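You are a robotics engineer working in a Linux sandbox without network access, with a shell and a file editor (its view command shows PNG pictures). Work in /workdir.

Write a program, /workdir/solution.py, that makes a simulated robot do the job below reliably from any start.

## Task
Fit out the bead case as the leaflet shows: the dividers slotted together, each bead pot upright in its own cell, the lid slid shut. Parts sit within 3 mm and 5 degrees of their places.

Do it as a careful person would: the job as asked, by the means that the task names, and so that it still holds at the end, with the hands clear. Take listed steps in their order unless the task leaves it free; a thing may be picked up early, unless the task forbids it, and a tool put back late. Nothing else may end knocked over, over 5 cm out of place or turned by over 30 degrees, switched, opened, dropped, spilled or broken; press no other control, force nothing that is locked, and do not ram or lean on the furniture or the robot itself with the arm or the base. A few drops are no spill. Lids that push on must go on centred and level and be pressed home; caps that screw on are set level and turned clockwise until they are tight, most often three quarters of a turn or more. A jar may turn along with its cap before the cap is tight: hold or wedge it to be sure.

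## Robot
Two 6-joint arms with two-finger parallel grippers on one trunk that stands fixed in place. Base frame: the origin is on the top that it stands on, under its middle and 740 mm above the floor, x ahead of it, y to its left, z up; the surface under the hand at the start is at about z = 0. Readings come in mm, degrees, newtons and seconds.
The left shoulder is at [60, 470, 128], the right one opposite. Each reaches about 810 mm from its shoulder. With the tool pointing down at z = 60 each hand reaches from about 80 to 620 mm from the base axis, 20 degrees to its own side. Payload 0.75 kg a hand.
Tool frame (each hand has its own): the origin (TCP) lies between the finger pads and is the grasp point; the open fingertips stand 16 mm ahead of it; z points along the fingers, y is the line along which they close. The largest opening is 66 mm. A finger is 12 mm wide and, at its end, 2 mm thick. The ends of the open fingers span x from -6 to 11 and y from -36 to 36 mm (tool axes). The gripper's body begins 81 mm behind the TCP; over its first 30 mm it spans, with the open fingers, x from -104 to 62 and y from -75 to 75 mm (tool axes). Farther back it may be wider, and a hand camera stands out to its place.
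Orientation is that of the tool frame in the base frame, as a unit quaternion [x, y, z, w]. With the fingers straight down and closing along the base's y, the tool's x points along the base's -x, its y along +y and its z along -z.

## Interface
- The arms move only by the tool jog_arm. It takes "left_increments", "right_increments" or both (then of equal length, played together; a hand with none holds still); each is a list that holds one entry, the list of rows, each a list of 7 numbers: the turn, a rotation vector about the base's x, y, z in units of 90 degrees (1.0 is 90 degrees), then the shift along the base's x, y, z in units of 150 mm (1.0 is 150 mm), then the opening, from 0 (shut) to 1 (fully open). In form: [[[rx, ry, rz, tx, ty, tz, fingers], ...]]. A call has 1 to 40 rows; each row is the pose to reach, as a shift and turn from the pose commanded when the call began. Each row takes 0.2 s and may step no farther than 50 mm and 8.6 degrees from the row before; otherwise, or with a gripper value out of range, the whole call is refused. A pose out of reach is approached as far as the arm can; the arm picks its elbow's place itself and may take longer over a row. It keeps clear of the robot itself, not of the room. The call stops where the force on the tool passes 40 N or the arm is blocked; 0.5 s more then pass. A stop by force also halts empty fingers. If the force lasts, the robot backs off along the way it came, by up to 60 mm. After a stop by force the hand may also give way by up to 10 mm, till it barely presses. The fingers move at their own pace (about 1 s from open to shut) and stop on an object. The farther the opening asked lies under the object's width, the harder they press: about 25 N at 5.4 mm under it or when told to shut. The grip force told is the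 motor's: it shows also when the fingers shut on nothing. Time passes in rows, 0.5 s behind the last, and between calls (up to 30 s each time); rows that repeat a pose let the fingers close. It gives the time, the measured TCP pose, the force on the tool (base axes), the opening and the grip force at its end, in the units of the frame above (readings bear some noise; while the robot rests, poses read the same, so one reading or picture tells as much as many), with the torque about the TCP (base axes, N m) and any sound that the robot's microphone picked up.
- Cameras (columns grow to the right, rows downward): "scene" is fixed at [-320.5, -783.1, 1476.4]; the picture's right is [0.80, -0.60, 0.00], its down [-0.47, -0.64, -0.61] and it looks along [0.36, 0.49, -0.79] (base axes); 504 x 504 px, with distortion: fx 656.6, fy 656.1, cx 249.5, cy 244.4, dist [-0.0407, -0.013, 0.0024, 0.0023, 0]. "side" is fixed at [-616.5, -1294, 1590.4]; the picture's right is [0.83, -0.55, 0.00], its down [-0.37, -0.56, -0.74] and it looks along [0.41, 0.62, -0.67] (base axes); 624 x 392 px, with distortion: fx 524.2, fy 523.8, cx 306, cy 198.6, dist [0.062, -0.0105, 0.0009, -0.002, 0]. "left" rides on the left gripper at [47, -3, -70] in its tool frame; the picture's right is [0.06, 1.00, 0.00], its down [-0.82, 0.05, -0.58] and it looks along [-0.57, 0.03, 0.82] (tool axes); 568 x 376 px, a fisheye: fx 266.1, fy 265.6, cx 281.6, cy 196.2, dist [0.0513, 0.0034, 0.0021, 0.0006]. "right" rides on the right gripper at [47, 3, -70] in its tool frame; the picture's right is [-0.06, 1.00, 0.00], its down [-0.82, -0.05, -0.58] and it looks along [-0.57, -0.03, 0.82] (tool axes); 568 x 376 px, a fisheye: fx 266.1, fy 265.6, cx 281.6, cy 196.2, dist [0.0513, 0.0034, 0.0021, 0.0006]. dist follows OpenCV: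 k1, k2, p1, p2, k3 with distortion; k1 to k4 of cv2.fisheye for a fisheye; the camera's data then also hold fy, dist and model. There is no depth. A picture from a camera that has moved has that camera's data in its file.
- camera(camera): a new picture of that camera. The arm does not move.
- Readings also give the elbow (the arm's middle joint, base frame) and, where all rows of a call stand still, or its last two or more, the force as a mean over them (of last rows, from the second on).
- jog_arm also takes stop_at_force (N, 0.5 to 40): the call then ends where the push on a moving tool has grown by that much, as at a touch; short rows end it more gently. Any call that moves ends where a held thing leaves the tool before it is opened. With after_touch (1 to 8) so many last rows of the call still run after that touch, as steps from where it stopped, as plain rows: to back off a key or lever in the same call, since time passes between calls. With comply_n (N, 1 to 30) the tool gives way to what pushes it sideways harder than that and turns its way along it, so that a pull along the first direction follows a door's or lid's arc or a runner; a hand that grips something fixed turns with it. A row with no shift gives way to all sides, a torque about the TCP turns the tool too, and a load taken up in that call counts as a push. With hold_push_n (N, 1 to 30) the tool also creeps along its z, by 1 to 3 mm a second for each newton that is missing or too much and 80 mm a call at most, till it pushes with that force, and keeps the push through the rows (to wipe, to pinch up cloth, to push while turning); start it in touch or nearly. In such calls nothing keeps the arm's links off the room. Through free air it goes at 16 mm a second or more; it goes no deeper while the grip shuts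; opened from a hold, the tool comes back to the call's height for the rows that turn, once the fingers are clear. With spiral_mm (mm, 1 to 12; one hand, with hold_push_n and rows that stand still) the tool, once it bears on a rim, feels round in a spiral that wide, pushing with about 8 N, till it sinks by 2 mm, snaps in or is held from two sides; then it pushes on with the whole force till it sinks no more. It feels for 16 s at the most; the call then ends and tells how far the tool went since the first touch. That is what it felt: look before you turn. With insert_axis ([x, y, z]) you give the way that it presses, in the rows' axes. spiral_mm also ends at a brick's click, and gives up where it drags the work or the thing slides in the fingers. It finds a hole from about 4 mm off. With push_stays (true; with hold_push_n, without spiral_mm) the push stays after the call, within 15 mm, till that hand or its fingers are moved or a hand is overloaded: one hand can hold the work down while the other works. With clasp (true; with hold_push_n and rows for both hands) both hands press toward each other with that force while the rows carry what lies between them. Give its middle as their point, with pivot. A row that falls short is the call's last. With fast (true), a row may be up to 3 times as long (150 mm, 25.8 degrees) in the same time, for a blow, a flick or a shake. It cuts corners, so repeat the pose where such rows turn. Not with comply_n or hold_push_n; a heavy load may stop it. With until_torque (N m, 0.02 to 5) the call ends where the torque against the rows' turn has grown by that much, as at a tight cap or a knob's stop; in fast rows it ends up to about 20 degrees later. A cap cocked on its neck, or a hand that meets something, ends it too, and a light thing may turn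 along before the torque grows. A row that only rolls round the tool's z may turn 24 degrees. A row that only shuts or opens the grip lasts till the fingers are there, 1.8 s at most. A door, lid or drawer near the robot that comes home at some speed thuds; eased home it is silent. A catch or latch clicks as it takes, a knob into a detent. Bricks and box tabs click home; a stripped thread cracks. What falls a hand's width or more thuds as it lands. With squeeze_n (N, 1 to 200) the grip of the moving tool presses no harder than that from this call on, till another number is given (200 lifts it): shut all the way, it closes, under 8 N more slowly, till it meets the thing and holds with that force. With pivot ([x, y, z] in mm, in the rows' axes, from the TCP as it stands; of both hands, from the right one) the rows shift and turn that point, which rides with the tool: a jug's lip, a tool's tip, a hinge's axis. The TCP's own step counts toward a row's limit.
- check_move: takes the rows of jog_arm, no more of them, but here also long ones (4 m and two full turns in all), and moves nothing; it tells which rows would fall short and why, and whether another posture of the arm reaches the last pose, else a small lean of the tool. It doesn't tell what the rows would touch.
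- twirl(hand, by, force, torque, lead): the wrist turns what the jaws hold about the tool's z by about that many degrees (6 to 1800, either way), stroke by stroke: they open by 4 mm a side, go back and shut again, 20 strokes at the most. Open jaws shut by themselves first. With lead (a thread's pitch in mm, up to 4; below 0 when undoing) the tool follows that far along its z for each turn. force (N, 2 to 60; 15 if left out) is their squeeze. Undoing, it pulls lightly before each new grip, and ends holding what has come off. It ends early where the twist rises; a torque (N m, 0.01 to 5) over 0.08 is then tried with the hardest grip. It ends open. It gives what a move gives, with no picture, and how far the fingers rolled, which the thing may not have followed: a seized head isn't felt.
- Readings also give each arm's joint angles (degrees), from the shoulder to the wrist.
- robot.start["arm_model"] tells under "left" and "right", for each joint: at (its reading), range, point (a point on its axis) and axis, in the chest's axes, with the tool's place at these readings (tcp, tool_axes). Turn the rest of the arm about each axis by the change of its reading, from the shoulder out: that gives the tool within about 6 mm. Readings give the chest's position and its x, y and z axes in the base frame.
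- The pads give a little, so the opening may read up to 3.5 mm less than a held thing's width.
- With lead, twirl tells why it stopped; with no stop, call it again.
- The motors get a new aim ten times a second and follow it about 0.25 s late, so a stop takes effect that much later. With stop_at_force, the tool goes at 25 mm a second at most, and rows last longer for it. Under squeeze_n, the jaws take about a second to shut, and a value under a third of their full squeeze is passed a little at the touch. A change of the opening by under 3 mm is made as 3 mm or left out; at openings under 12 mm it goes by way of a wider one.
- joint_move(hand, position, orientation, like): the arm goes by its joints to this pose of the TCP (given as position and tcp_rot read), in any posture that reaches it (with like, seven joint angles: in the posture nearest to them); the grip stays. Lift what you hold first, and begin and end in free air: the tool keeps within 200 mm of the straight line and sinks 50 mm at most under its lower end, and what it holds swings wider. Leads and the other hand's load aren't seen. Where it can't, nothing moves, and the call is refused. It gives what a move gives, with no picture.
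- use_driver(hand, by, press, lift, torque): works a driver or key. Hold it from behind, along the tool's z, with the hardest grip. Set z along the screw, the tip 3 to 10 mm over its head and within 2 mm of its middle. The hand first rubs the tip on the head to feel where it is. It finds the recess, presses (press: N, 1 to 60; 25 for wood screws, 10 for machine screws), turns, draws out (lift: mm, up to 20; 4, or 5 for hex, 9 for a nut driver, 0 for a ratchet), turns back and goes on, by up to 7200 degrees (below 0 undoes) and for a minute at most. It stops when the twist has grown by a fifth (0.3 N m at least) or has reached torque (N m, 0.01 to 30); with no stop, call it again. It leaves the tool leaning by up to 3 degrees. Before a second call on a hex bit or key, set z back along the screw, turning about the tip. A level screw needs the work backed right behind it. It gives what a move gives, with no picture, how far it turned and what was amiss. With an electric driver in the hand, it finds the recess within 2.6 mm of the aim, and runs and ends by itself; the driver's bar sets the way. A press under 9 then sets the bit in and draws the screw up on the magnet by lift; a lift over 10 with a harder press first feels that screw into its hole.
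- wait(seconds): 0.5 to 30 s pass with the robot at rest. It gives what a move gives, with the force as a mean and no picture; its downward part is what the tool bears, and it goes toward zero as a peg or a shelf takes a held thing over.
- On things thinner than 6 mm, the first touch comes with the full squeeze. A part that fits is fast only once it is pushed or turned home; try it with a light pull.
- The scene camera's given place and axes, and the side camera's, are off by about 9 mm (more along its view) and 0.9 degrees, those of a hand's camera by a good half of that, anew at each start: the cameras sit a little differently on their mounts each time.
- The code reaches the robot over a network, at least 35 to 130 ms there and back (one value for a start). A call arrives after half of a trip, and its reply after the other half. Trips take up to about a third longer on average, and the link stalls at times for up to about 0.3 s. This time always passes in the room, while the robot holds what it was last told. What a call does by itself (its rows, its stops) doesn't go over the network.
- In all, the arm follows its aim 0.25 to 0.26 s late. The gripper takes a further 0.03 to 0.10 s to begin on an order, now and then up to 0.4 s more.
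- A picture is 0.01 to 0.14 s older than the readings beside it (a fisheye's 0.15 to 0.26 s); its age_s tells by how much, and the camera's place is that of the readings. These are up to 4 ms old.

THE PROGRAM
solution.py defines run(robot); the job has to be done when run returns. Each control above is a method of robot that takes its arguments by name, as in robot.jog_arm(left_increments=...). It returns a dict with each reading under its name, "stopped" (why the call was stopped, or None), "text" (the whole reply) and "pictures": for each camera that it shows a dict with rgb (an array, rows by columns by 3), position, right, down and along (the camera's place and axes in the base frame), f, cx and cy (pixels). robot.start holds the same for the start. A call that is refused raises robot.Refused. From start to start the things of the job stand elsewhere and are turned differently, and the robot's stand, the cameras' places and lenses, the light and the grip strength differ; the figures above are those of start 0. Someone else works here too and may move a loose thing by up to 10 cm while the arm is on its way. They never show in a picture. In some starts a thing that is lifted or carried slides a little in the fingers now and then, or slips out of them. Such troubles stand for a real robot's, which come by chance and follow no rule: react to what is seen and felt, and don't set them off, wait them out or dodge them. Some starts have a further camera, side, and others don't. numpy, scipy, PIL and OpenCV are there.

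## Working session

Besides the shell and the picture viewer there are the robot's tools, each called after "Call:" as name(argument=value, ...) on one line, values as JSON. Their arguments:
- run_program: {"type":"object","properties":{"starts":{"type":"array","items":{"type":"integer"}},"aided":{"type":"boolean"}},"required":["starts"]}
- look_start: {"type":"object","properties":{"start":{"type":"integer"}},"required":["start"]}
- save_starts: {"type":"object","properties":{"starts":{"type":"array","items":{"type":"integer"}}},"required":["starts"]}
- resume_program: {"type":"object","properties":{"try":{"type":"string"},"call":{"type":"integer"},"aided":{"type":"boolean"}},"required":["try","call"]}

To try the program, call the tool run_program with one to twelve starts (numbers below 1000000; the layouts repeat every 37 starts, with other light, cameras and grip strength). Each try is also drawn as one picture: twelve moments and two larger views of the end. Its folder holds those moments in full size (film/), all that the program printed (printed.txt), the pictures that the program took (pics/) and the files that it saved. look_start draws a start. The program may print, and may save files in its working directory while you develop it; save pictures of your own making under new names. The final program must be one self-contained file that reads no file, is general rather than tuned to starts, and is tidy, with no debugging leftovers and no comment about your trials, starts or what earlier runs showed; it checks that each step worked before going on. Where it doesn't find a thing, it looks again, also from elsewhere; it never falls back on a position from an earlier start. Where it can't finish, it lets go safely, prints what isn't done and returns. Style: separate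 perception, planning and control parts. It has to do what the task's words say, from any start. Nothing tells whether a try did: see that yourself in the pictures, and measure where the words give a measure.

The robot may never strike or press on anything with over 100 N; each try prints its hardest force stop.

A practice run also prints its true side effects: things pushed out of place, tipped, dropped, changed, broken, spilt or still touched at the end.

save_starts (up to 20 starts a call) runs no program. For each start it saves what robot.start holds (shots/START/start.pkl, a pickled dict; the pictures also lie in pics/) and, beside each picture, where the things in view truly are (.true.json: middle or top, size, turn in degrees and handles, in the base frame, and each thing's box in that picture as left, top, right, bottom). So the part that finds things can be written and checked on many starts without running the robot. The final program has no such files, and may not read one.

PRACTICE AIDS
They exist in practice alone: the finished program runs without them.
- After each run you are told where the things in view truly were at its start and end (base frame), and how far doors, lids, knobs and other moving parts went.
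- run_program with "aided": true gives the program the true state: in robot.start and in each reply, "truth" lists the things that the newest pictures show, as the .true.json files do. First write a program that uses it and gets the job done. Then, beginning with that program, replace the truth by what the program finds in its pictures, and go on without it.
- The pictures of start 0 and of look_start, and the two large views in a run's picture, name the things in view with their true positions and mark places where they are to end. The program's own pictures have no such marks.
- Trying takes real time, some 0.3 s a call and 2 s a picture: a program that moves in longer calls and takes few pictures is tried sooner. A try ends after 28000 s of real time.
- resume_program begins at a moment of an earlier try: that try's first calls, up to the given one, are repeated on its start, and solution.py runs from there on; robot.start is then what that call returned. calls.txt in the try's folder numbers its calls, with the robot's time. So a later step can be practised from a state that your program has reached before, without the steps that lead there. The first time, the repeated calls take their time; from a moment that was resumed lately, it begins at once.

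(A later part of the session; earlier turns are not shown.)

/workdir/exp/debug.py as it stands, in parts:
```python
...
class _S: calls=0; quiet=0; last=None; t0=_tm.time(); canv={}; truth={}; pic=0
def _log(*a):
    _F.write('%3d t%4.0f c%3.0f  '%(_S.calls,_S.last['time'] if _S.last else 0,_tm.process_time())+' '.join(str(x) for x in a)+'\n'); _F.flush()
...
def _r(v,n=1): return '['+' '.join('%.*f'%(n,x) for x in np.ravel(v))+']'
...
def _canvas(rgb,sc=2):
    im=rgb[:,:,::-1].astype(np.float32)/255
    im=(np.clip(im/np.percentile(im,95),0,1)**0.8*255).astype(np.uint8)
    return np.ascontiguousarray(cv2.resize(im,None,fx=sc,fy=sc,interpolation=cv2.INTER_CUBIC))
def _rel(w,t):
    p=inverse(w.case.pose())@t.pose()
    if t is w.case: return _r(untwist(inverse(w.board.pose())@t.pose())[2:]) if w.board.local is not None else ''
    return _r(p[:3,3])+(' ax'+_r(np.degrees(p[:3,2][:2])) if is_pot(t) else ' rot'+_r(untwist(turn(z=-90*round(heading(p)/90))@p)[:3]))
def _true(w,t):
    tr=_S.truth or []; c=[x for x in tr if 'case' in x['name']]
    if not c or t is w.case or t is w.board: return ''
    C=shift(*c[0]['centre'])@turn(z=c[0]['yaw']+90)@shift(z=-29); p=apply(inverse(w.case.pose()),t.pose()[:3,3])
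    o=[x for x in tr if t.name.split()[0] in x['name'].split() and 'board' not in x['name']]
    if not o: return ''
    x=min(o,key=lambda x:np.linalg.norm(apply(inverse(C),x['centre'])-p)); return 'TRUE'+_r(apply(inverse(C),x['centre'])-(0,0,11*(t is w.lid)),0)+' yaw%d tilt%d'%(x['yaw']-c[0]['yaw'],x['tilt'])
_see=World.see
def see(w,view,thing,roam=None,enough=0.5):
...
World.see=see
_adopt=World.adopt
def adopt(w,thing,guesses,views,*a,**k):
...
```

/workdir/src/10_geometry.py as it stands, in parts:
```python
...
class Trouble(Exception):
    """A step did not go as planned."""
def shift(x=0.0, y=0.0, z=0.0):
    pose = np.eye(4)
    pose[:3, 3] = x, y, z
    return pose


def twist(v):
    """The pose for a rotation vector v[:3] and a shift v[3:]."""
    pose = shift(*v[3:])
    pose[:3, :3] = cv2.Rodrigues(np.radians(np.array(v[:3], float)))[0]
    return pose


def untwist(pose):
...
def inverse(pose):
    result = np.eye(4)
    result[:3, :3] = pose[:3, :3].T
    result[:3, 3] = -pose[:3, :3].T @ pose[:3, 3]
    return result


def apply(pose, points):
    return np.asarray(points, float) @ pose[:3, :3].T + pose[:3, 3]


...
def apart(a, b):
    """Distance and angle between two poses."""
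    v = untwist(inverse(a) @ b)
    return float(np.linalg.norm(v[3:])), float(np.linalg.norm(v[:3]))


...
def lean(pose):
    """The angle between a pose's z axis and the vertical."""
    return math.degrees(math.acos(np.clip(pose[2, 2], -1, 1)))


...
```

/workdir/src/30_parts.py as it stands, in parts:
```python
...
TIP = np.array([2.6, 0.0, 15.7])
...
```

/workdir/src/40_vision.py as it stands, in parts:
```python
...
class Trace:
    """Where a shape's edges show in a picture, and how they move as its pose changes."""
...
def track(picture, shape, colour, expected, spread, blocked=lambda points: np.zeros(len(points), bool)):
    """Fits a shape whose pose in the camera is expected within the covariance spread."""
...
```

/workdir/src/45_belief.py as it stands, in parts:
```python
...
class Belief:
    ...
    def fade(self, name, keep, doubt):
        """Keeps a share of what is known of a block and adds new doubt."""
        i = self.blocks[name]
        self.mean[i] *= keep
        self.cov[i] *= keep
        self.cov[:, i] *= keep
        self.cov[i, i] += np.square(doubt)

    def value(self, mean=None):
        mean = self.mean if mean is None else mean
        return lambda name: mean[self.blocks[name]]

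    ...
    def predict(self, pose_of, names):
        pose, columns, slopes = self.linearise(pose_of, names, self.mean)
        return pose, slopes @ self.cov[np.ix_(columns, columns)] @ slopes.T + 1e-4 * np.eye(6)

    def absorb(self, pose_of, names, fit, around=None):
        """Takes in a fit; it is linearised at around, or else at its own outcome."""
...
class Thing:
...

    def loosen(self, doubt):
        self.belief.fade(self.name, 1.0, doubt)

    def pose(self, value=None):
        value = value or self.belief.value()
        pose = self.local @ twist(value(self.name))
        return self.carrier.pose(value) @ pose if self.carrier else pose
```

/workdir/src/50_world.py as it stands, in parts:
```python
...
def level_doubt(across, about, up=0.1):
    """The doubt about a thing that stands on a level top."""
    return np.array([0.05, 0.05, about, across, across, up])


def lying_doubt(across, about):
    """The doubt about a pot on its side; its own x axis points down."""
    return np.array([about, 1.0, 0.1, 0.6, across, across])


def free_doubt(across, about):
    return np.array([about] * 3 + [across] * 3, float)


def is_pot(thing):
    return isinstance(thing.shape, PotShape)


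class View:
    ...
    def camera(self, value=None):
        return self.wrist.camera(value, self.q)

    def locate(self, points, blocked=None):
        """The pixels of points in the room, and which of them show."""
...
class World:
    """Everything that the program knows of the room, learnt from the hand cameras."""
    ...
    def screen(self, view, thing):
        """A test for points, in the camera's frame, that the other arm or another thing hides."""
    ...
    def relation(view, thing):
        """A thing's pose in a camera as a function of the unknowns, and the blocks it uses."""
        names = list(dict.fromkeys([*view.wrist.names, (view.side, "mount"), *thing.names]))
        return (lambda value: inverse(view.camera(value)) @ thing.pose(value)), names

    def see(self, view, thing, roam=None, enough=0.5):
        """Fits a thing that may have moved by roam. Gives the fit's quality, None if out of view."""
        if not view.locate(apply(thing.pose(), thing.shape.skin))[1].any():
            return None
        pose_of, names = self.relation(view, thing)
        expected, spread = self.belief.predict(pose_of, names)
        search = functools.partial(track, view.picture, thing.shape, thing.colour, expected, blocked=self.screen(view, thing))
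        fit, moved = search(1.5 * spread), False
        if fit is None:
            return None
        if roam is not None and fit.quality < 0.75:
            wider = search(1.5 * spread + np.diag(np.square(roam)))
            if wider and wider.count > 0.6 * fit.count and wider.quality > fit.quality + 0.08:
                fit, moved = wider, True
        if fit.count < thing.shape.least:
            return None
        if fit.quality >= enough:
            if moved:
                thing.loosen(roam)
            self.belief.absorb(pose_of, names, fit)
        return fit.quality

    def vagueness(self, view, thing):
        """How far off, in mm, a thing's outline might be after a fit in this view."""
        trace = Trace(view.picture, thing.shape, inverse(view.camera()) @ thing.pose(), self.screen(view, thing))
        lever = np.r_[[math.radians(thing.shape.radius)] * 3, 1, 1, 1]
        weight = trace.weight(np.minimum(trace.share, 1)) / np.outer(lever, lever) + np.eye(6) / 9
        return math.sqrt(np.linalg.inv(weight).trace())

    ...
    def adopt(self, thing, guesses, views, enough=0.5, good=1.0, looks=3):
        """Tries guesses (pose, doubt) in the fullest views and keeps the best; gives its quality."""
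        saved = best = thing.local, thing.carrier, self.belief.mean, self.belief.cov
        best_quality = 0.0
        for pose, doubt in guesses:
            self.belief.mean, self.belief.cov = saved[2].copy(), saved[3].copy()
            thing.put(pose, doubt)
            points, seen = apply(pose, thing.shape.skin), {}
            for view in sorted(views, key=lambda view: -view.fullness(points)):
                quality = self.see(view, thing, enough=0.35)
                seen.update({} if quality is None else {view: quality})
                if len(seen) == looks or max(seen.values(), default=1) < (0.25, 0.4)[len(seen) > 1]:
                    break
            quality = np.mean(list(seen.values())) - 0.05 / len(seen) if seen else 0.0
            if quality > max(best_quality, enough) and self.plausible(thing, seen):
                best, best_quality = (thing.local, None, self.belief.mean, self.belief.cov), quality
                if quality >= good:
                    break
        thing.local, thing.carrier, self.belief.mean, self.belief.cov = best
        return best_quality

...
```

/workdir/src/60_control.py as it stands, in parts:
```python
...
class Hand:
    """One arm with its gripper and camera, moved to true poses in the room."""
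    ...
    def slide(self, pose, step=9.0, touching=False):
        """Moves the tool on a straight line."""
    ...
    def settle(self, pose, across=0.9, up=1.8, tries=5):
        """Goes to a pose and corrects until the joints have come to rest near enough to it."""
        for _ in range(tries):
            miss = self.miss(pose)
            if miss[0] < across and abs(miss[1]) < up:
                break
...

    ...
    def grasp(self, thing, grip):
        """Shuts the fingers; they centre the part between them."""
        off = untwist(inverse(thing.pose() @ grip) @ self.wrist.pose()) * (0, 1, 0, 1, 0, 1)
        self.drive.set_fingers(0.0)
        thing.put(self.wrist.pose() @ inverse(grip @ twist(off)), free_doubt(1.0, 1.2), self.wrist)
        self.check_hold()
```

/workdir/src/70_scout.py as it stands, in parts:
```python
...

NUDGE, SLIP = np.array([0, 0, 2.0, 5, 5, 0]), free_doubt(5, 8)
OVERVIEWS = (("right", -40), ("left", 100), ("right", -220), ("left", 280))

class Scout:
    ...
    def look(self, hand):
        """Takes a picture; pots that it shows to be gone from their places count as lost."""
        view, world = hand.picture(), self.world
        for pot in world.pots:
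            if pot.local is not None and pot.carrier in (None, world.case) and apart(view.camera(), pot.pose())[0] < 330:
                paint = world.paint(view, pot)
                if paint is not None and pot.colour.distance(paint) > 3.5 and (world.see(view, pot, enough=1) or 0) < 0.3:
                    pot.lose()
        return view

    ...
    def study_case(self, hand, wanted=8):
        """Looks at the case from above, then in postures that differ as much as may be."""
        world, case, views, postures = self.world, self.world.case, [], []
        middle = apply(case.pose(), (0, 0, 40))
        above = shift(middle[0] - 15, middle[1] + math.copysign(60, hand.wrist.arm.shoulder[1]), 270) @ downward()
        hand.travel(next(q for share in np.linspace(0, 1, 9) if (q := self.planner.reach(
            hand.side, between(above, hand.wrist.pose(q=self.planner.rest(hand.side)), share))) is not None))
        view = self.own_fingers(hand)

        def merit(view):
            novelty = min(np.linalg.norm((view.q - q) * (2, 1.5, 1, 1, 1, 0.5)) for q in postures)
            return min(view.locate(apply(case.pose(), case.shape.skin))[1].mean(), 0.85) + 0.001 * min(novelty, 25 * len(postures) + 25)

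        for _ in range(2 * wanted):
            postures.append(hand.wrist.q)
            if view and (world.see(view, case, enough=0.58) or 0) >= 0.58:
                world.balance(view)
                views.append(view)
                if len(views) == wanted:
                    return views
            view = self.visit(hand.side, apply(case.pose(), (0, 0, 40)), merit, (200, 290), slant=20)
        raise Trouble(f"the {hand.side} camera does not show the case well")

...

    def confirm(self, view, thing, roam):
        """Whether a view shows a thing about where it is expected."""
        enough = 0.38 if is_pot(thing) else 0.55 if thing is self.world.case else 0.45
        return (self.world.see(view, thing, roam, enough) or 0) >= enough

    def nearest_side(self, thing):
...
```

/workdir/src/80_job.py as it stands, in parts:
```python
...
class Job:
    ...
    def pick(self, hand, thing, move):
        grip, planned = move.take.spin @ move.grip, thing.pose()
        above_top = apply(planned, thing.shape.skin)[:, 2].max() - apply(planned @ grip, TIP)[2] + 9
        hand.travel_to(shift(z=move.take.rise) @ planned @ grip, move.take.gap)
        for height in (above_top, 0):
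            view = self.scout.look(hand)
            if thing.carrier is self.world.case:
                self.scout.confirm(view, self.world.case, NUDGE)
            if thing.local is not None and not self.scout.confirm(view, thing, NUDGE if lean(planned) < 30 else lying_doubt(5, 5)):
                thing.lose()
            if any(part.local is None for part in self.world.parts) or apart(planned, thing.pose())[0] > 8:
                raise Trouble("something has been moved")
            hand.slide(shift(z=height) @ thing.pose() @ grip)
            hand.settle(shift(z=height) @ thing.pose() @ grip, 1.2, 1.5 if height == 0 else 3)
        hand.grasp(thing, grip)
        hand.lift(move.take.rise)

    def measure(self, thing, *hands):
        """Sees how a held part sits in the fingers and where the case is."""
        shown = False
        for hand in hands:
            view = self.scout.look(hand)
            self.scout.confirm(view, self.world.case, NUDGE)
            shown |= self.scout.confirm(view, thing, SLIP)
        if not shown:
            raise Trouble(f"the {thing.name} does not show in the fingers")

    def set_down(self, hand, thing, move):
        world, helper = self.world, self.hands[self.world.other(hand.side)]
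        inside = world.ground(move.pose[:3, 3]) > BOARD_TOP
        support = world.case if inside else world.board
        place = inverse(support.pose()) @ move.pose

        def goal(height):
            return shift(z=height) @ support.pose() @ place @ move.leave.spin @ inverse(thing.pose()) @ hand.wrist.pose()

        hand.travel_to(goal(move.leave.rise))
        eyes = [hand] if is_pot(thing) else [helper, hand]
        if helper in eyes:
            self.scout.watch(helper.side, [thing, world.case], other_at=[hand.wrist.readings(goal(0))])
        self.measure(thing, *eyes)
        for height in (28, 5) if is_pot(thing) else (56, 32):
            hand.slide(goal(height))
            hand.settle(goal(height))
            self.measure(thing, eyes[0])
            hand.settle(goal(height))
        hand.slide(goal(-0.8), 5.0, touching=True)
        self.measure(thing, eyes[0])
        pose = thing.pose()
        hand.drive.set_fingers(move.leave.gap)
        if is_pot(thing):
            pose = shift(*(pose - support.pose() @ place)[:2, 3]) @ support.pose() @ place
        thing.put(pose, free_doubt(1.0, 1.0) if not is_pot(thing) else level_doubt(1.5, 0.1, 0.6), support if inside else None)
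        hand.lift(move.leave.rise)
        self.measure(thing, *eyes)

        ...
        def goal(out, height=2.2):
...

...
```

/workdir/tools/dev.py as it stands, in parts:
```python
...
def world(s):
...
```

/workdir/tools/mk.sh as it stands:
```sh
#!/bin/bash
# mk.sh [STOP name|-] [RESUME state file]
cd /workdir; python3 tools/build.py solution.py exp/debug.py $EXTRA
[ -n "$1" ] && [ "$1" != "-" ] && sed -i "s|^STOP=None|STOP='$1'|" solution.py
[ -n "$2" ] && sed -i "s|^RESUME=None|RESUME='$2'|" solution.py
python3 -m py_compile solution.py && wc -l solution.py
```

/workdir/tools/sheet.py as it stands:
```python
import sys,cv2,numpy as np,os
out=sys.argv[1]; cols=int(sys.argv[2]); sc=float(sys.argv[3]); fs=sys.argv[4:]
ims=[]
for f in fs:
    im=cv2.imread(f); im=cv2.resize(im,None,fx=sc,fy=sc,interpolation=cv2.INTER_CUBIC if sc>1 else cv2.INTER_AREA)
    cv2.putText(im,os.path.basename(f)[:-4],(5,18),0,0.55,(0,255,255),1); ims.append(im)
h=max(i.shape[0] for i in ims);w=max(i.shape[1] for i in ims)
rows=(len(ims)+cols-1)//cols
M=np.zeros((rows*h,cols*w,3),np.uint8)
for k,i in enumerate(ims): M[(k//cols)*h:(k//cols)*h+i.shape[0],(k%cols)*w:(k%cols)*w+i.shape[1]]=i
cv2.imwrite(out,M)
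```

View /workdir/view/a.png

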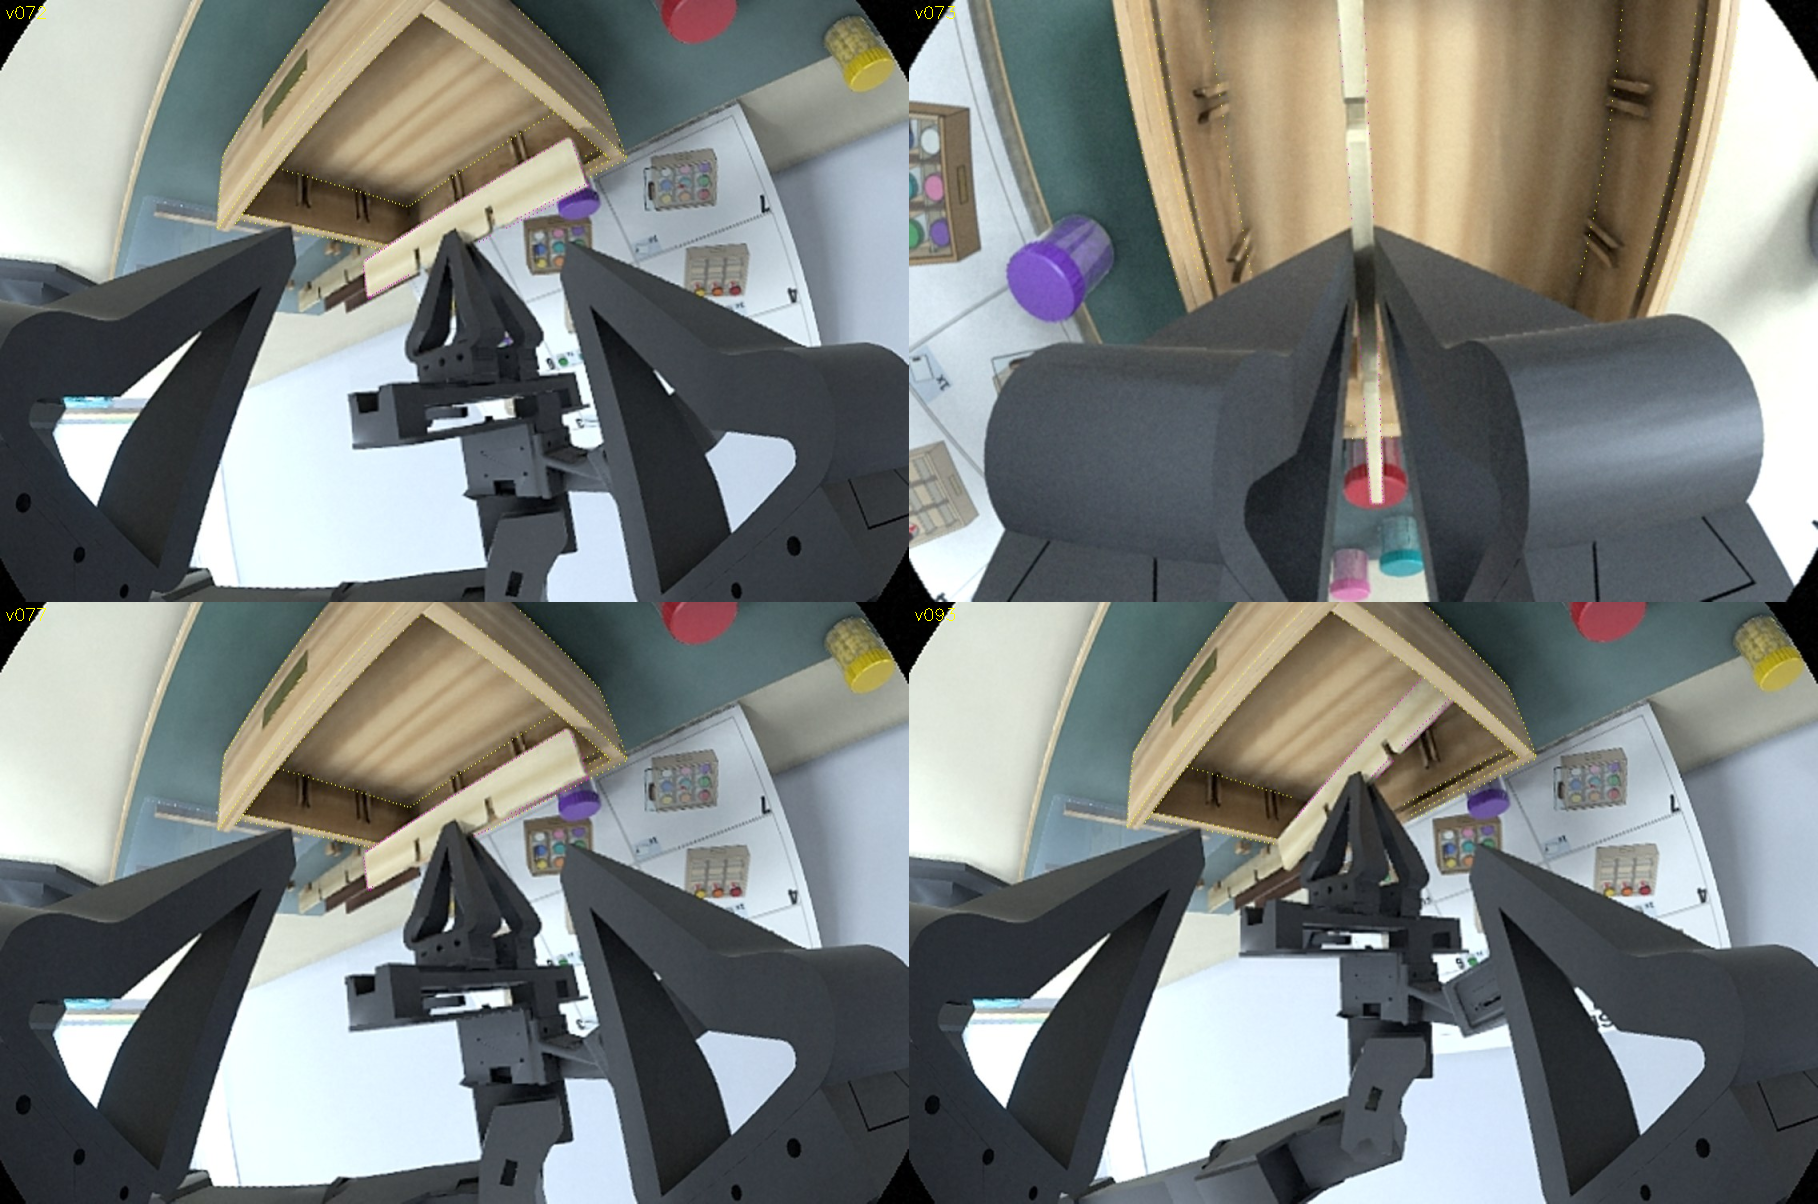

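```bash
cd /workdir; python3 - <<'E'
def sub(p,a,b,n=1):
    s=open(p).read(); assert a in s,(p,a); open(p,'w').write(s.replace(a,b) if n==0 else s.replace(a,b,n))
p='src/45_belief.py'
sub(p,'''    def value(self, mean=None):
''','''    def widen(self, name, cov):
        self.cov[np.ix_(self.blocks[name], self.blocks[name])] += cov

    def save(self):
        return self.mean.copy(), self.cov.copy()

    def restore(self, saved):
        self.mean, self.cov = saved[0].copy(), saved[1].copy()

    def value(self, mean=None):
''')
sub(p,'''    def loosen(self, doubt):
        self.belief.fade(self.name, 1.0, doubt)
''','''    def loosen(self, doubt):
        """Adds doubt; for a held thing it is given in the axes of the fingertips."""
        slopes = np.eye(6)
        if isinstance(self.carrier, Wrist):
            tips = inverse(self.local) @ shift(*TIP)
            slopes = np.array([untwist(tips @ twist(step) @ inverse(tips)) for step in slopes]).T
        self.belief.widen(self.name, slopes @ np.diag(np.square(doubt)) @ slopes.T)
''')
p='src/50_world.py'
s=open(p).read(); a=s.index('    def see(self'); b=s.index('    def vagueness')
s=s[:a]+'''    def see(self, view, thing, enough):
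        """Fits a thing near where it is expected, and learns from a good fit. None if it does not show."""
        if not view.locate(apply(thing.pose(), thing.shape.skin))[1].any():
            return None
        pose_of, names = self.relation(view, thing)
        expected, spread = self.belief.predict(pose_of, names)
        fit = track(view.picture, thing.shape, thing.colour, expected, 1.5 * spread, self.screen(view, thing))
        if fit is None or fit.count < thing.shape.least:
            return None
        if fit.quality >= enough:
            self.belief.absorb(pose_of, names, fit)
        return fit

    def follow(self, views, thing, roams, enough):
        """Fits a thing that may have moved by one of the roams, preferring the first ones.

        Gives the quality of the fit, or None if no view shows the thing."""
        before, outcomes, counts = self.belief.save(), [], []
        for rank, roam in enumerate(roams):
            thing.loosen(roam)
            fits = [fit for view in views if (fit := self.see(view, thing, enough - 0.05))]
            if fits:
                counts.append(sum(fit.count for fit in fits))
                quality = sum(fit.quality * fit.count for fit in fits) / max(counts[-1], 0.8 * counts[0])
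                outcomes.append((quality - 0.07 * rank, quality, self.belief.save()))
            self.belief.restore(before)
            if not outcomes or max(outcome[0] for outcome in outcomes) > 0.72 - 0.14 * rank:
                break
        _, quality, after = max(outcomes, key=lambda outcome: outcome[0], default=(0, None, before))
        if outcomes and quality >= enough:
            self.belief.restore(after)
        return quality

'''+s[b:]
s=s.replace('''        saved = best = thing.local, thing.carrier, self.belief.mean, self.belief.cov
        best_quality = 0.0
        for pose, doubt in guesses:
            self.belief.mean, self.belief.cov = saved[2].copy(), saved[3].copy()
''','''        before = self.belief.save()
        best, best_quality = (thing.local, thing.carrier, before), 0.0
        for pose, doubt in guesses:
            self.belief.restore(before)
''')
s=s.replace('''                quality = self.see(view, thing, enough=0.35)
                seen.update({} if quality is None else {view: quality})
''','''                if fit := self.see(view, thing, 0.35):
                    seen[view] = fit.quality
''')
s=s.replace('''(thing.local, None, self.belief.mean, self.belief.cov), quality''','''(thing.local, None, self.belief.save()), quality''')
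s=s.replace('''        thing.local, thing.carrier, self.belief.mean, self.belief.cov = best
''','''        thing.local, thing.carrier, after = best
        self.belief.restore(after)
''')
open(p,'w').write(s)
p='src/70_scout.py'
sub(p,'''NUDGE, SLIP = np.array([0, 0, 2.0, 5, 5, 0]), free_doubt(5, 8)
''','''STANDING_ROAMS = [level_doubt(0.1, 0.05, 0.02), level_doubt(4, 2), level_doubt(18, 9)]
LYING_ROAMS = [lying_doubt(0.3, 0.5), lying_doubt(5, 5)]
HELD_ROAMS = [(0.1, 0.3, 0.1, 0.15, 0.05, 0.15), (0.7, 5, 0.7, 3, 0.3, 3), (2, 18, 2, 9, 0.5, 9)]
''')
sub(p,'''(world.see(view, pot, enough=1) or 0) < 0.3:''','''not ((fit := world.see(view, pot, 1)) and fit.quality > 0.3):''')
sub(p,'''            if view and (world.see(view, case, enough=0.58) or 0) >= 0.58:''','''            if view and (fit := world.see(view, case, 0.58)) and fit.quality >= 0.58:''')
sub(p,'''    def confirm(self, view, thing, roam):
        """Whether a view shows a thing about where it is expected."""
        enough = 0.38 if is_pot(thing) else 0.55 if thing is self.world.case else 0.45
        return (self.world.see(view, thing, roam, enough) or 0) >= enough
''','''    def confirm(self, views, thing):
        """Whether the views show a thing about where it is expected; None if it is out of their sight."""
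        enough = 0.38 if is_pot(thing) else 0.5 if thing is self.world.case else 0.45
        roams = HELD_ROAMS if isinstance(thing.carrier, Wrist) else LYING_ROAMS if lean(thing.pose()) > 30 else STANDING_ROAMS
        quality = self.world.follow(views, thing, roams if thing is self.world.case or roams is HELD_ROAMS else roams[:2], enough)
        return None if quality is None else quality >= enough
''')
p='src/60_control.py'
sub(p,'''free_doubt(1.0, 1.2), self.wrist)
''','''free_doubt(0.3, 0.6), self.wrist)
        thing.loosen((0, 1.5, 0, 1, 0, 1))
''')
p='src/80_job.py'
sub(p,'''                self.scout.confirm(view, self.world.case, NUDGE)
            if thing.local is not None and not self.scout.confirm(view, thing, NUDGE if lean(planned) < 30 else lying_doubt(5, 5)):''','''                self.scout.confirm([view], self.world.case)
            if thing.local is not None and not self.scout.confirm([view], thing):''')
sub(p,'''        shown = False
        for hand in hands:
            view = self.scout.look(hand)
            self.scout.confirm(view, self.world.case, NUDGE)
            shown |= self.scout.confirm(view, thing, SLIP)
        if not shown:
''','''        views = [self.scout.look(hand) for hand in hands]
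        if self.scout.confirm(views, self.world.case) is False:
            raise Trouble("the case does not show where it was")
        if not self.scout.confirm(views, thing):
''')
sub(p,'''        for height in (28, 5) if is_pot(thing) else (56, 32):
            hand.slide(goal(height))
            hand.settle(goal(height))
            self.measure(thing, eyes[0])
            hand.settle(goal(height))
        hand.slide(goal(-0.8), 5.0, touching=True)
        self.measure(thing, eyes[0])
''','''        for height in (28, 5) if is_pot(thing) else (57, 48, 39, 31, 20):
            held = inverse(hand.wrist.pose()) @ thing.pose()
            hand.slide(goal(height), 5.0)
            self.measure(thing, *eyes)
            if apart(held, inverse(hand.wrist.pose()) @ thing.pose())[1] > 2.0:
                raise Trouble(f"the {thing.name} has caught on something")
            hand.settle(goal(height), 0.8, 2.5, 4)
        hand.slide(goal(-0.8), 5.0, touching=True)
        self.measure(thing, *eyes)
''')
p='exp/debug.py'
s=open(p).read(); a=s.index('_see=World.see'); b=s.index('_adopt=World.adopt')
s=s[:a]+'''_follow=World.follow
def _draw(w,view,thing):
    if not hasattr(view,'im'): view.im=_canvas(view.data['rgb'])
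    tr=Trace(view.picture,thing.shape,inverse(view.camera())@thing.pose(),w.screen(view,thing))
    for u in ((tr.pixels+.5)*2-.5).round().astype(int): view.im[max(u[1],0):u[1]+2,max(u[0],0):u[0]+1]=(0,255,255) if thing is w.case else (255,0,255)
    cv2.imwrite('v%03d.jpg'%getattr(view,'num',0),view.im,[1,88])
_picture=Hand.picture
def picture(h): v=_picture(h); v.num=_S.pic; return v
Hand.picture=picture
_see=World.see; _S.qs=[]
def see(w,view,thing,*a):
    f=_see(w,view,thing,*a); _S.qs.append(view.side[0]+('%.2f'%f.quality if f else '-')); return f
World.see=see
def follow(w,views,thing,*a):
    _S.qs=[]; p0=thing.pose(); q=_follow(w,views,thing,*a)
    if thing is not w.case or q is None or q<.65 or apart(p0,thing.pose())[0]>.5: _log('  see',thing.name,'%.2f'%q if q is not None else None,','.join(_S.qs),_rel(w,thing),_true(w,thing))
    for v in views: _draw(w,v,thing)
    return q
World.follow=follow
'''+s[b:]
s=s.replace("if not c or t is w.case or t is w.board: return ''","if c and t is w.case: return 'TRUE'+_r(c[0]['centre'],0)+' yaw%d'%(c[0]['yaw']+90)\n    if not c or t is w.board: return ''")
open(p,'w').write(s)
E
ls runs/014_start8/state*; cp runs/014_start8/state_060.pkl view/s8_060.pkl; tools/mk.sh red /workdir/view/s8_060.pkl; sed -n 58,62p runs/014_start8/calls.txt | cut -c1-150
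```

```text
runs/014_start8/state_060.pkl
2037 solution.py
58 200.6 s camera
59 206.8 s jog_arm
60 207.0 s camera
61 236.8 s jog_arm
62 241.2 s jog_arm
```

Call:
resume_program(try="014_start8", call=60, aided=true)

```text
start 8: the program ran to its end; ended at 766 s after 301 calls; force stops 0; side effects: divider short is still touched; picture: runs/015_start8/film.png
truly, at the start (base frame, mm): long divider middle [367.0, -255.0, 26.0], turned -90.0 degrees; long divider middle [399.0, -255.0, 26.0], turned -90.0 degrees; short divider middle [431.0, -255.0, 26.0], turned -90.0 degrees; short divider middle [463.0, -255.0, 26.0], turned -90.0 degrees; red bead pot middle [331.0, 161.0, 32.0], turned 158.0 degrees; orange bead pot middle [122.0, 207.0, 18.0], turned -87.0 degrees; yellow bead pot middle [458.0, 261.0, 32.0], turned -172.0 degrees; green bead pot middle [179.0, 389.0, 18.0], turned -173.0 degrees; teal bead pot middle [313.0, 280.0, 32.0], turned -102.0 degrees; blue bead pot middle [205.0, 134.0, 32.0], turned 25.0 degrees; purple bead pot middle [466.0, 17.0, 32.0], turned -91.0 degrees; pink bead pot middle [358.0, 341.0, 32.0], turned 25.0 degrees; white bead pot middle [461.0, 350.0, 32.0], turned 2.0 degrees; sliding lid middle [257.0, -255.0, 31.0], turned -90.0 degrees; wooden bead case middle [305.0, -10.0, 41.0], turned -90.0 degrees; green project board middle [325.0, -40.0, 11.0], turned -90.0 degrees
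truly, at the end (base frame, mm): long divider middle [331.0, -10.0, 31.0], turned -90.0 degrees; long divider middle [279.0, -10.0, 31.0], turned 90.0 degrees; short divider middle [328.0, -437.0, 265.0], turned -178.0 degrees; short divider middle [463.0, -255.0, 26.0], turned -90.0 degrees; red bead pot middle [331.0, 161.0, 32.0], turned 158.0 degrees; orange bead pot middle [122.0, 207.0, 18.0], turned -87.0 degrees; yellow bead pot middle [458.0, 261.0, 32.0], turned -172.0 degrees; green bead pot middle [179.0, 389.0, 18.0], turned -173.0 degrees; teal bead pot middle [313.0, 280.0, 32.0], turned -102.0 degrees; blue bead pot middle [205.0, 134.0, 32.0], turned 25.0 degrees; purple bead pot middle [466.0, 17.0, 32.0], turned -91.0 degrees; pink bead pot middle [358.0, 341.0, 32.0], turned 25.0 degrees; white bead pot middle [461.0, 350.0, 32.0], turned 2.0 degrees; sliding lid middle [257.0, -255.0, 31.0], turned -90.0 degrees
Trying the long divider 1 again: the left camera cannot get a look at the long divider 1
Trying the long divider 1 again: the left camera cannot get a look at the long divider 1
Trying the long divider 2 again: the left camera cannot get a look at the long divider 2
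Trying the short divider 1 again: the short divider 1 does not show in the fingers
Trying the short divider 1 again: the short divider 1 does not show in the fingers
Trying the short divider 1 again: the short divider 1 does not show in the fingers
Trying the short divider 1 again: the left camera cannot get a look at the short divider 1
Trying the short divider 1 again: the short divider 1 does not show in the fingers
Trying the short divider 1 again: the short divider 1 does not show in the fingers
Trying the short divider 1 again: the short divider 1 does not show in the fingers
Trying the short divider 1 again: the left camera cannot get a look at the short divider 1
Trying the short divider 1 again: the short divider 1 does not show in the fingers
Trying the short divider 1 again: the short divider 1 does not show in the fingers
Giving up: the short divider 1 is not in its place
real 638 cpu 163 calls 361
```

```bash
cd /workdir; cat runs/015_start8/trace.txt | cut -c1-170 | sed 's/long divider/LD/; s/short divider/SD/' | head -135
```

```text
 60 t 207 c  2  === FIT LD 1
 60 t 207 c  2  ROUTE LD 1 right grip[0.00 0.00 -1.00] take(c0.08 gap24 room7.1) to[331 -7 31] lean0 leave(c0.03 gap15 room15.0)
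 61 t 212 c  2   travel l at[330 435 279] q[8 -16 97 -0 99 8] gap66.0
 62 t 217 c  2   travel r at[366 -252 110] q[34 7 104 3 70 -54] gap24.2
 63 t 217 c  2    see LD 1 0.88 r0.88 [61.8 -245.1 14.2] rot[-0.0 0.1 0.0] TRUE[62 -245 14] yaw0 tilt0
 64 t 219 c  2   slide r to[367 -250 65] miss[0.6 0.1] gap24.2 F[2 2 0]
 65 t 219 c  3    see LD 1 0.90 r0.90 [61.7 -245.1 14.2] rot[-0.1 0.1 -0.0] TRUE[62 -245 14] yaw0 tilt0
 66 t 221 c  3   slide r to[367 -250 43] miss[0.8 -0.1] gap24.2 F[-2 -0 -1]
 67 t 223 c  3   fingers 0 -> 2.9
 68 t 226 c  3   slide r to[367 -250 111] miss[0.6 -0.7] gap2.9 F[2 1 -0]
 69 t 230 c  3   travel r at[330 -5 110] q[59 39 54 3 88 -29] gap2.9
 69 t 230 c  5  PRINT Trying the LD 1 again: the left camera cannot get a look at the long divider 1
 69 t 230 c  5  ROUTE LD 1 right grip[-0.00 -0.00 -1.00] take(c0.00 gap0 room0.0) to[331 -7 31] lean0 leave(c0.03 gap15 room14.9)
 70 t 234 c  5   travel r at[331 -5 110] q[59 39 54 3 88 -29] gap2.9
 70 t 234 c  7  PRINT Trying the LD 1 again: the left camera cannot get a look at the long divider 1
 70 t 234 c  8  ROUTE LD 1 right grip[-0.00 -0.00 -1.00] take(c0.00 gap0 room0.0) to[331 -7 31] lean0 leave(c0.03 gap15 room14.9)
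 71 t 238 c  8   travel r at[331 -5 111] q[59 39 54 3 88 -29] gap2.9
 72 t 247 c 11   travel l at[201 74 164] q[87 -1 116 -54 50 67] gap66.0
 75 t 247 c 13    see LD 1 0.62 l0.65,r0.58,l0.68,r0.59 [24.9 -1.1 81.9] rot[-0.1 0.7 -0.1] TRUE[25 -1 81] yaw0 tilt0
 76 t 252 c 13   slide r to[331 -4 105] miss[2.1 3.4] gap2.9 F[3 5 2]
 78 t 252 c 15    see LD 1 0.62 l0.66,r0.56,l0.71,r0.57 [27.4 1.4 78.9] rot[0.2 -0.2 0.0] TRUE[27 1 78] yaw0 tilt1
 79 t 255 c 15   slide r to[331 -5 105] miss[0.6 -1.2] gap2.9 F[4 6 0]
 80 t 257 c 15   slide r to[331 -5 96] miss[1.6 0.9] gap2.9 F[-2 -2 -1]
 82 t 257 c 17    see LD 1 0.65 l0.69,r0.58,l0.70,r0.59 [26.9 -1.8 67.4] rot[-0.4 0.0 -0.1] TRUE[27 1 67] yaw0 tilt1
 83 t 260 c 17   slide r to[331 -5 96] miss[0.2 -2.3] gap2.9 F[6 9 2]
 84 t 261 c 17   slide r to[331 -5 87] miss[1.2 0.6] gap2.9 F[-2 -4 -1]
 86 t 261 c 18    see LD 1 0.68 l0.74,r0.59,l0.76,r0.59 [24.5 -0.2 58.7] rot[-0.2 0.2 0.1] TRUE[25 0 58] yaw0 tilt1
 87 t 264 c 18   slide r to[331 -5 87] miss[0.8 -2.1] gap2.9 F[-4 -4 -3]
 88 t 266 c 18   slide r to[331 -5 79] miss[0.1 -1.1] gap2.9 F[1 4 0]
 90 t 266 c 20    see LD 1 0.64 l0.69,r0.58,l0.67,r0.58 [25.8 0.1 49.3] rot[-0.2 0.1 0.1] TRUE[26 0 49] yaw0 tilt1
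 91 t 269 c 20   slide r to[332 -5 68] miss[0.5 -1.8] gap2.9 F[2 5 -0]
 93 t 269 c 21    see LD 1 0.70 l0.75,r0.62,l0.81,r0.64 [25.8 0.6 37.6] rot[-0.1 0.2 0.0] TRUE[26 0 37] yaw0 tilt1
 94 t 273 c 21   slide r to[332 -5 47] miss[0.6 1.0] gap2.9 F[2 4 0]
 96 t 273 c 23    see LD 1 0.71 l0.62,r0.81,l0.74,r0.81 [25.8 1.0 19.2] rot[-0.1 0.0 0.2] TRUE[26 0 19] yaw0 tilt1
 97 t 276 c 23   fingers 15 -> 14.8
 98 t 278 c 23   slide r to[331 -4 111] miss[0.6 0.7] gap14.8 F[4 6 0]
100 t 278 c 24    see LD 1 0.77 l0.73,r0.83 [26.2 0.4 19.0] rot[-0.1 0.1 0.1] TRUE[26 0 19] yaw0 tilt0
100 t 278 c 24  === FIT LD 2
100 t 278 c 25  ROUTE LD 2 right grip[0.00 0.00 -1.00] take(c0.08 gap24 room7.1) to[280 -8 31] lean0 leave(c0.02 gap15 room15.0)
101 t 287 c 25   travel l at[330 435 279] q[8 -16 97 -0 99 8] gap66.0
102 t 291 c 25   travel r at[401 -251 111] q[31 11 97 3 71 -56] gap23.9
103 t 291 c 25    see LD 2 0.85 r0.85 [94.0 -244.7 14.4] rot[-0.1 -0.1 0.1] TRUE[94 -245 14] yaw0 tilt0
104 t 293 c 25   slide r to[399 -250 65] miss[1.8 0.1] gap23.9 F[-3 -1 -2]
105 t 294 c 25   slide r to[399 -250 65] miss[0.9 0.0] gap23.9 F[-2 -2 -1]
106 t 294 c 26    see LD 2 0.85 r0.85 [93.9 -244.7 14.4] rot[-0.1 -0.0 0.1] TRUE[94 -245 14] yaw0 tilt0
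107 t 296 c 26   slide r to[399 -250 43] miss[1.0 0.4] gap23.9 F[3 3 -1]
108 t 298 c 26   fingers 0 -> 2.9
109 t 301 c 26   slide r to[399 -249 111] miss[0.8 0.7] gap2.9 F[-0 0 -1]
110 t 305 c 26   travel r at[278 -6 111] q[64 32 65 3 83 -24] gap2.9
110 t 305 c 29  PRINT Trying the LD 2 again: the left camera cannot get a look at the long divider 2
110 t 305 c 29  ROUTE LD 2 right grip[0.00 0.00 -1.00] take(c0.00 gap0 room0.0) to[280 -8 31] lean0 leave(c0.02 gap15 room15.4)
111 t 310 c 29   travel r at[279 -5 111] q[64 33 64 3 83 -24] gap2.9
112 t 320 c 32   travel l at[404 68 181] q[36 45 39 40 105 -113] gap66.0
115 t 320 c 34    see LD 2 0.63 l0.61,r0.66,l0.62,r0.66 [-26.8 0.1 82.1] rot[0.4 0.5 -0.2] TRUE[-27 0 82] yaw0 tilt0
116 t 324 c 34   slide r to[279 -4 106] miss[1.7 -0.5] gap2.9 F[2 1 -2]
118 t 324 c 35    see LD 2 0.61 l0.59,r0.65,l0.60,r0.65 [-24.7 -0.2 75.6] rot[0.1 0.0 -0.1] TRUE[-25 -1 76] yaw0 tilt1
119 t 326 c 35   slide r to[280 -5 107] miss[0.9 -0.5] gap2.9 F[3 4 -0]
120 t 328 c 35   slide r to[280 -5 107] miss[1.2 -0.7] gap2.9 F[4 8 1]
121 t 329 c 35   slide r to[280 -5 107] miss[0.8 -0.5] gap2.9 F[3 5 -1]
122 t 330 c 35   slide r to[280 -5 98] miss[1.4 0.6] gap2.9 F[0 -1 -2]
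124 t 330 c 36    see LD 2 0.74 l0.78,r0.67 [-26.5 -0.7 67.8] rot[-0.3 0.2 -0.0] TRUE[-26 0 68] yaw0 tilt1
125 t 333 c 36   slide r to[279 -5 97] miss[0.9 -0.4] gap2.9 F[3 7 0]
126 t 334 c 36   slide r to[279 -5 97] miss[0.6 -1.0] gap2.9 F[1 4 -0]
127 t 335 c 36   slide r to[279 -5 88] miss[0.9 -1.2] gap2.9 F[4 8 -0]
129 t 335 c 37    see LD 2 0.65 l0.64,r0.67,l0.64,r0.67 [-26.3 0.7 57.1] rot[0.1 0.1 0.0] TRUE[-26 0 57] yaw0 tilt1
130 t 338 c 37   slide r to[279 -5 80] miss[0.9 0.8] gap2.9 F[2 4 0]
132 t 338 c 38    see LD 2 0.61 l0.58,r0.66,l0.59,r0.66 [-26.1 0.7 51.0] rot[-0.0 0.1 0.0] TRUE[-26 1 51] yaw0 tilt1
133 t 342 c 38   slide r to[279 -5 69] miss[0.3 0.9] gap2.9 F[1 2 1]
135 t 342 c 39    see LD 2 0.65 l0.63,r0.68,l0.64,r0.69 [-26.0 0.2 40.1] rot[-0.3 0.1 -0.0] TRUE[-26 1 40] yaw0 tilt1
136 t 345 c 39   slide r to[279 -5 48] miss[0.5 0.8] gap2.9 F[3 8 3]
138 t 345 c 40    see LD 2 0.82 l0.80,r0.84 [-26.0 0.7 19.3] rot[-0.1 0.1 -0.0] TRUE[-26 0 19] yaw0 tilt1
139 t 348 c 40   fingers 15 -> 14.8
140 t 350 c 40   slide r to[279 -4 112] miss[0.9 0.5] gap14.8 F[4 9 1]
142 t 350 c 41    see LD 2 0.90 l0.91,r0.89 [-25.9 2.5 19.0] rot[0.1 0.5 -0.1] TRUE[-26 1 19] yaw0 tilt0
142 t 350 c 41  ROUTE LD 2 left grip[0.00 0.00 -1.00] take(c0.02 gap24 room14.7) to[279 -8 31] lean0 leave(c0.02 gap15 room15.0)
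143 t 357 c 41   travel r at[331 -432 279] q[8 -16 97 0 99 8] gap65.5
144 t 361 c 41   travel l at[279 -6 111] q[65 37 56 -0 87 -26] gap24.4
145 t 361 c 42    see LD 2 0.91 l0.91 [-25.9 2.6 19.0] rot[0.0 0.4 -0.0] TRUE[-26 1 19] yaw0 tilt0
146 t 364 c 42   slide l to[280 -8 70] miss[1.3 0.4] gap24.4 F[2 -5 -0]
147 t 365 c 42   slide l to[280 -8 70] miss[1.0 -1.2] gap24.4 F[4 -11 0]
148 t 365 c 42    see LD 2 0.89 l0.89 [-25.9 2.4 19.0] rot[-0.1 0.6 -0.0] TRUE[-26 1 19] yaw0 tilt0
149 t 368 c 42   slide l to[280 -8 48] miss[2.4 -1.7] gap24.4 F[-2 5 -2]
150 t 369 c 42   slide l to[280 -8 48] miss[1.8 0.4] gap24.4 F[1 -3 -0]
151 t 370 c 43   slide l to[280 -8 48] miss[0.8 0.3] gap24.4 F[2 -4 0]
152 t 372 c 43   fingers 0 -> 2.9
153 t 374 c 43   slide l to[279 -8 111] miss[1.0 0.5] gap2.9 F[3 -5 1]
155 t 384 c 43   travel l at[280 -4 111] q[65 37 58 -0 86 154] gap2.9
156 t 392 c 46   travel r at[215 -119 170] q[75 -16 131 -39 30 34] gap65.5
159 t 392 c 48    see LD 2 0.60 r0.54,l0.69,r0.54,l0.69 [-26.1 2.8 83.5] rot[-0.4 -0.0 0.1] TRUE[-26 3 83] yaw180 tilt0
160 t 396 c 48   slide l to[280 -6 105] miss[0.6 -1.6] gap2.9 F[0 0 -1]
162 t 396 c 49    see LD 2 0.73 r0.75,l0.71 [-26.0 0.5 75.0] rot[-0.1 0.0 -0.0] TRUE[-26 1 75] yaw180 tilt0
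163 t 398 c 49   slide l to[280 -6 96] miss[0.9 -0.7] gap2.9 F[3 -6 1]
165 t 398 c 50    see LD 2 0.60 r0.53,l0.72,r0.54,l0.72 [-25.9 -0.8 66.5] rot[0.1 -0.1 0.1] TRUE[-26 -1 66] yaw180 tilt0
166 t 401 c 50   slide l to[280 -6 96] miss[0.8 -0.3] gap2.9 F[3 -7 0]
167 t 402 c 50   slide l to[280 -6 96] miss[1.1 -0.6] gap2.9 F[3 -5 1]
168 t 404 c 50   slide l to[280 -6 96] miss[1.2 0.8] gap2.9 F[-4 6 -3]
169 t 405 c 50   slide l to[280 -6 96] miss[1.6 -2.9] gap2.9 F[-1 4 -3]
170 t 406 c 50   slide l to[280 -6 87] miss[1.3 -1.0] gap2.9 F[-0 1 -2]
172 t 406 c 52    see LD 2 0.53 r0.42,l0.71,r0.42,l0.71,r0.42,l0.71 [-26.5 0.3 57.5] rot[-0.1 -0.2 -0.0] TRUE[-27 0 57] yaw180 tilt0
173 t 410 c 52   slide l to[280 -6 79] miss[1.0 0.3] gap2.9 F[-2 6 -2]
175 t 410 c 53    see LD 2 0.48 r0.34,l0.69,r0.36,l0.68,r0.36,l0.67 [-26.2 0.7 50.3] rot[0.0 -0.0 0.0] TRUE[-27 0 50] yaw180 tilt0
176 t 413 c 53   slide l to[280 -6 79] miss[0.9 0.3] gap2.9 F[1 -3 0]
177 t 414 c 53   slide l to[280 -6 79] miss[0.2 0.2] gap2.9 F[-1 3 -1]
178 t 416 c 53   slide l to[280 -6 68] miss[0.6 -0.7] gap2.9 F[1 -3 -2]
180 t 416 c 55    see LD 2 0.63 r0.55,l0.73,r0.55,l0.73 [-25.7 -0.6 38.3] rot[-0.3 -0.2 -0.0] TRUE[-26 -1 38] yaw180 tilt0
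181 t 419 c 55   slide l to[280 -6 47] miss[0.8 1.0] gap2.9 F[1 -3 0]
183 t 419 c 56    see LD 2 0.88 r0.88,l0.87 [-25.7 -0.5 19.2] rot[0.1 -0.1 0.1] TRUE[-26 0 19] yaw180 tilt0
184 t 422 c 56   fingers 15 -> 14.8
185 t 424 c 56   slide l to[281 -7 111] miss[0.8 1.3] gap14.8 F[2 -5 1]
187 t 424 c 57    see LD 2 0.88 r0.85,l0.91 [-25.7 -1.3 18.8] rot[-0.1 0.7 0.1] TRUE[-26 0 19] yaw180 tilt0
187 t 424 c 57  === FIT SD 1
187 t 424 c 57  ROUTE SD 1 right grip[0.00 0.00 -1.00] take(c0.08 gap24 room7.1) to[306 23 31] lean0 leave(c0.06 gap15 room13.7)
188 t 432 c 57   travel l at[328 435 279] q[8 -16 97 0 99 8] gap65.8
189 t 436 c 57   travel r at[431 -250 111] q[29 17 90 3 74 -58] gap24.2
190 t 436 c 57    see SD 1 0.75 r0.75 [125.5 -245.2 14.4] rot[-0.1 0.0 -0.0] TRUE[-134 -215 -78] yaw0 tilt0
191 t 439 c 57   slide r to[432 -250 65] miss[0.6 -0.4] gap24.2 F[1 1 -1]
192 t 439 c 58    see SD 1 0.75 r0.75 [125.4 -245.2 14.4] rot[-0.1 0.0 -0.1] TRUE[-134 -215 -78] yaw0 tilt0
193 t 441 c 58   slide r to[432 -250 43] miss[1.2 -1.0] gap24.2 F[-1 -0 -1]
194 t 442 c 58   slide r to[432 -250 43] miss[0.9 -0.7] gap24.2 F[3 -0 0]
195 t 444 c 58   fingers 0 -> 2.9
196 t 446 c 58   slide r to[431 -250 110] miss[1.4 -0.2] gap2.9 F[-2 -1 -1]
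197 t 454 c 58   travel r at[307 23 108] q[62 43 47 3 91 64] gap2.9
198 t 464 c 61   travel l at[203 114 158] q[84 -11 130 -59 38 63] gap65.8
201 t 464 c 64    see SD 1 0.50 l0.48,r0.55,l0.51,r0.55,l0.51,r0.55 [-1.6 30.5 81.4] rot[-0.6 0.5 -0.1] TRUE[-1 30 81] yaw270 tilt0
202 t 468 c 64   slide r to[308 23 104] miss[1.3 -1.5] gap2.9 F[-1 -2 -2]
204 t 468 c 65    see SD 1 0.51 l0.50,r0.52,l0.52,r0.52,l0.52,r0.52 [-1.4 30.1 74.7] rot[0.1 -0.2 0.1] TRUE[-1 30 74] yaw-90 tilt1
205 t 471 c 65   slide r to[308 23 105] miss[1.8 4.1] gap2.9 F[-2 -4 -1]
206 t 472 c 65   slide r to[308 23 105] miss[0.2 3.0] gap2.9 F[-3 -4 -0]
207 t 473 c 65   slide r to[308 23 105] miss[0.7 1.5] gap2.9 F[-5 -8 -3]
208 t 475 c 65   slide r to[308 23 96] miss[1.6 1.6] gap2.9 F[3 8 1]
210 t 475 c 67    see SD 1 0.45 l0.43,r0.48,l0.44,r0.48,l0.44,r0.48 [-0.1 31.4 68.4] rot[0.1 0.3 0.1] TRUE[0 31 68] yaw-90 tilt0
210 t 475 c 67  PRINT Trying the SD 1 again: the short divider 1 does not show in the fingers
211 t 478 c 67   slide r to[308 24 116] miss[0.3 -1.6] gap2.9 F[-1 -2 -2]
211 t 478 c 67  ROUTE SD 1 right grip[0.01 -0.00 -1.00] take(c0.00 gap0 room0.0) to[306 23 31] lean0 leave(c0.06 gap15 room13.6)
212 t 485 c 68   travel l at[330 435 279] q[8 -16 97 -0 99 8] gap65.8
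```

```bash
cd /workdir; rm -f view/a.png; r=runs/015_start8; ls $r/v20* $r/v17*; python3 tools/sheet.py view/a.png 2 0.8 $r/v209.jpg $r/v210.jpg $r/v174.jpg $r/v141.jpg
```

```text
runs/015_start8/v171.jpg
runs/015_start8/v172.jpg
runs/015_start8/v174.jpg
runs/015_start8/v175.jpg
runs/015_start8/v179.jpg
runs/015_start8/v200.jpg
runs/015_start8/v201.jpg
runs/015_start8/v203.jpg
runs/015_start8/v204.jpg
runs/015_start8/v209.jpg
```

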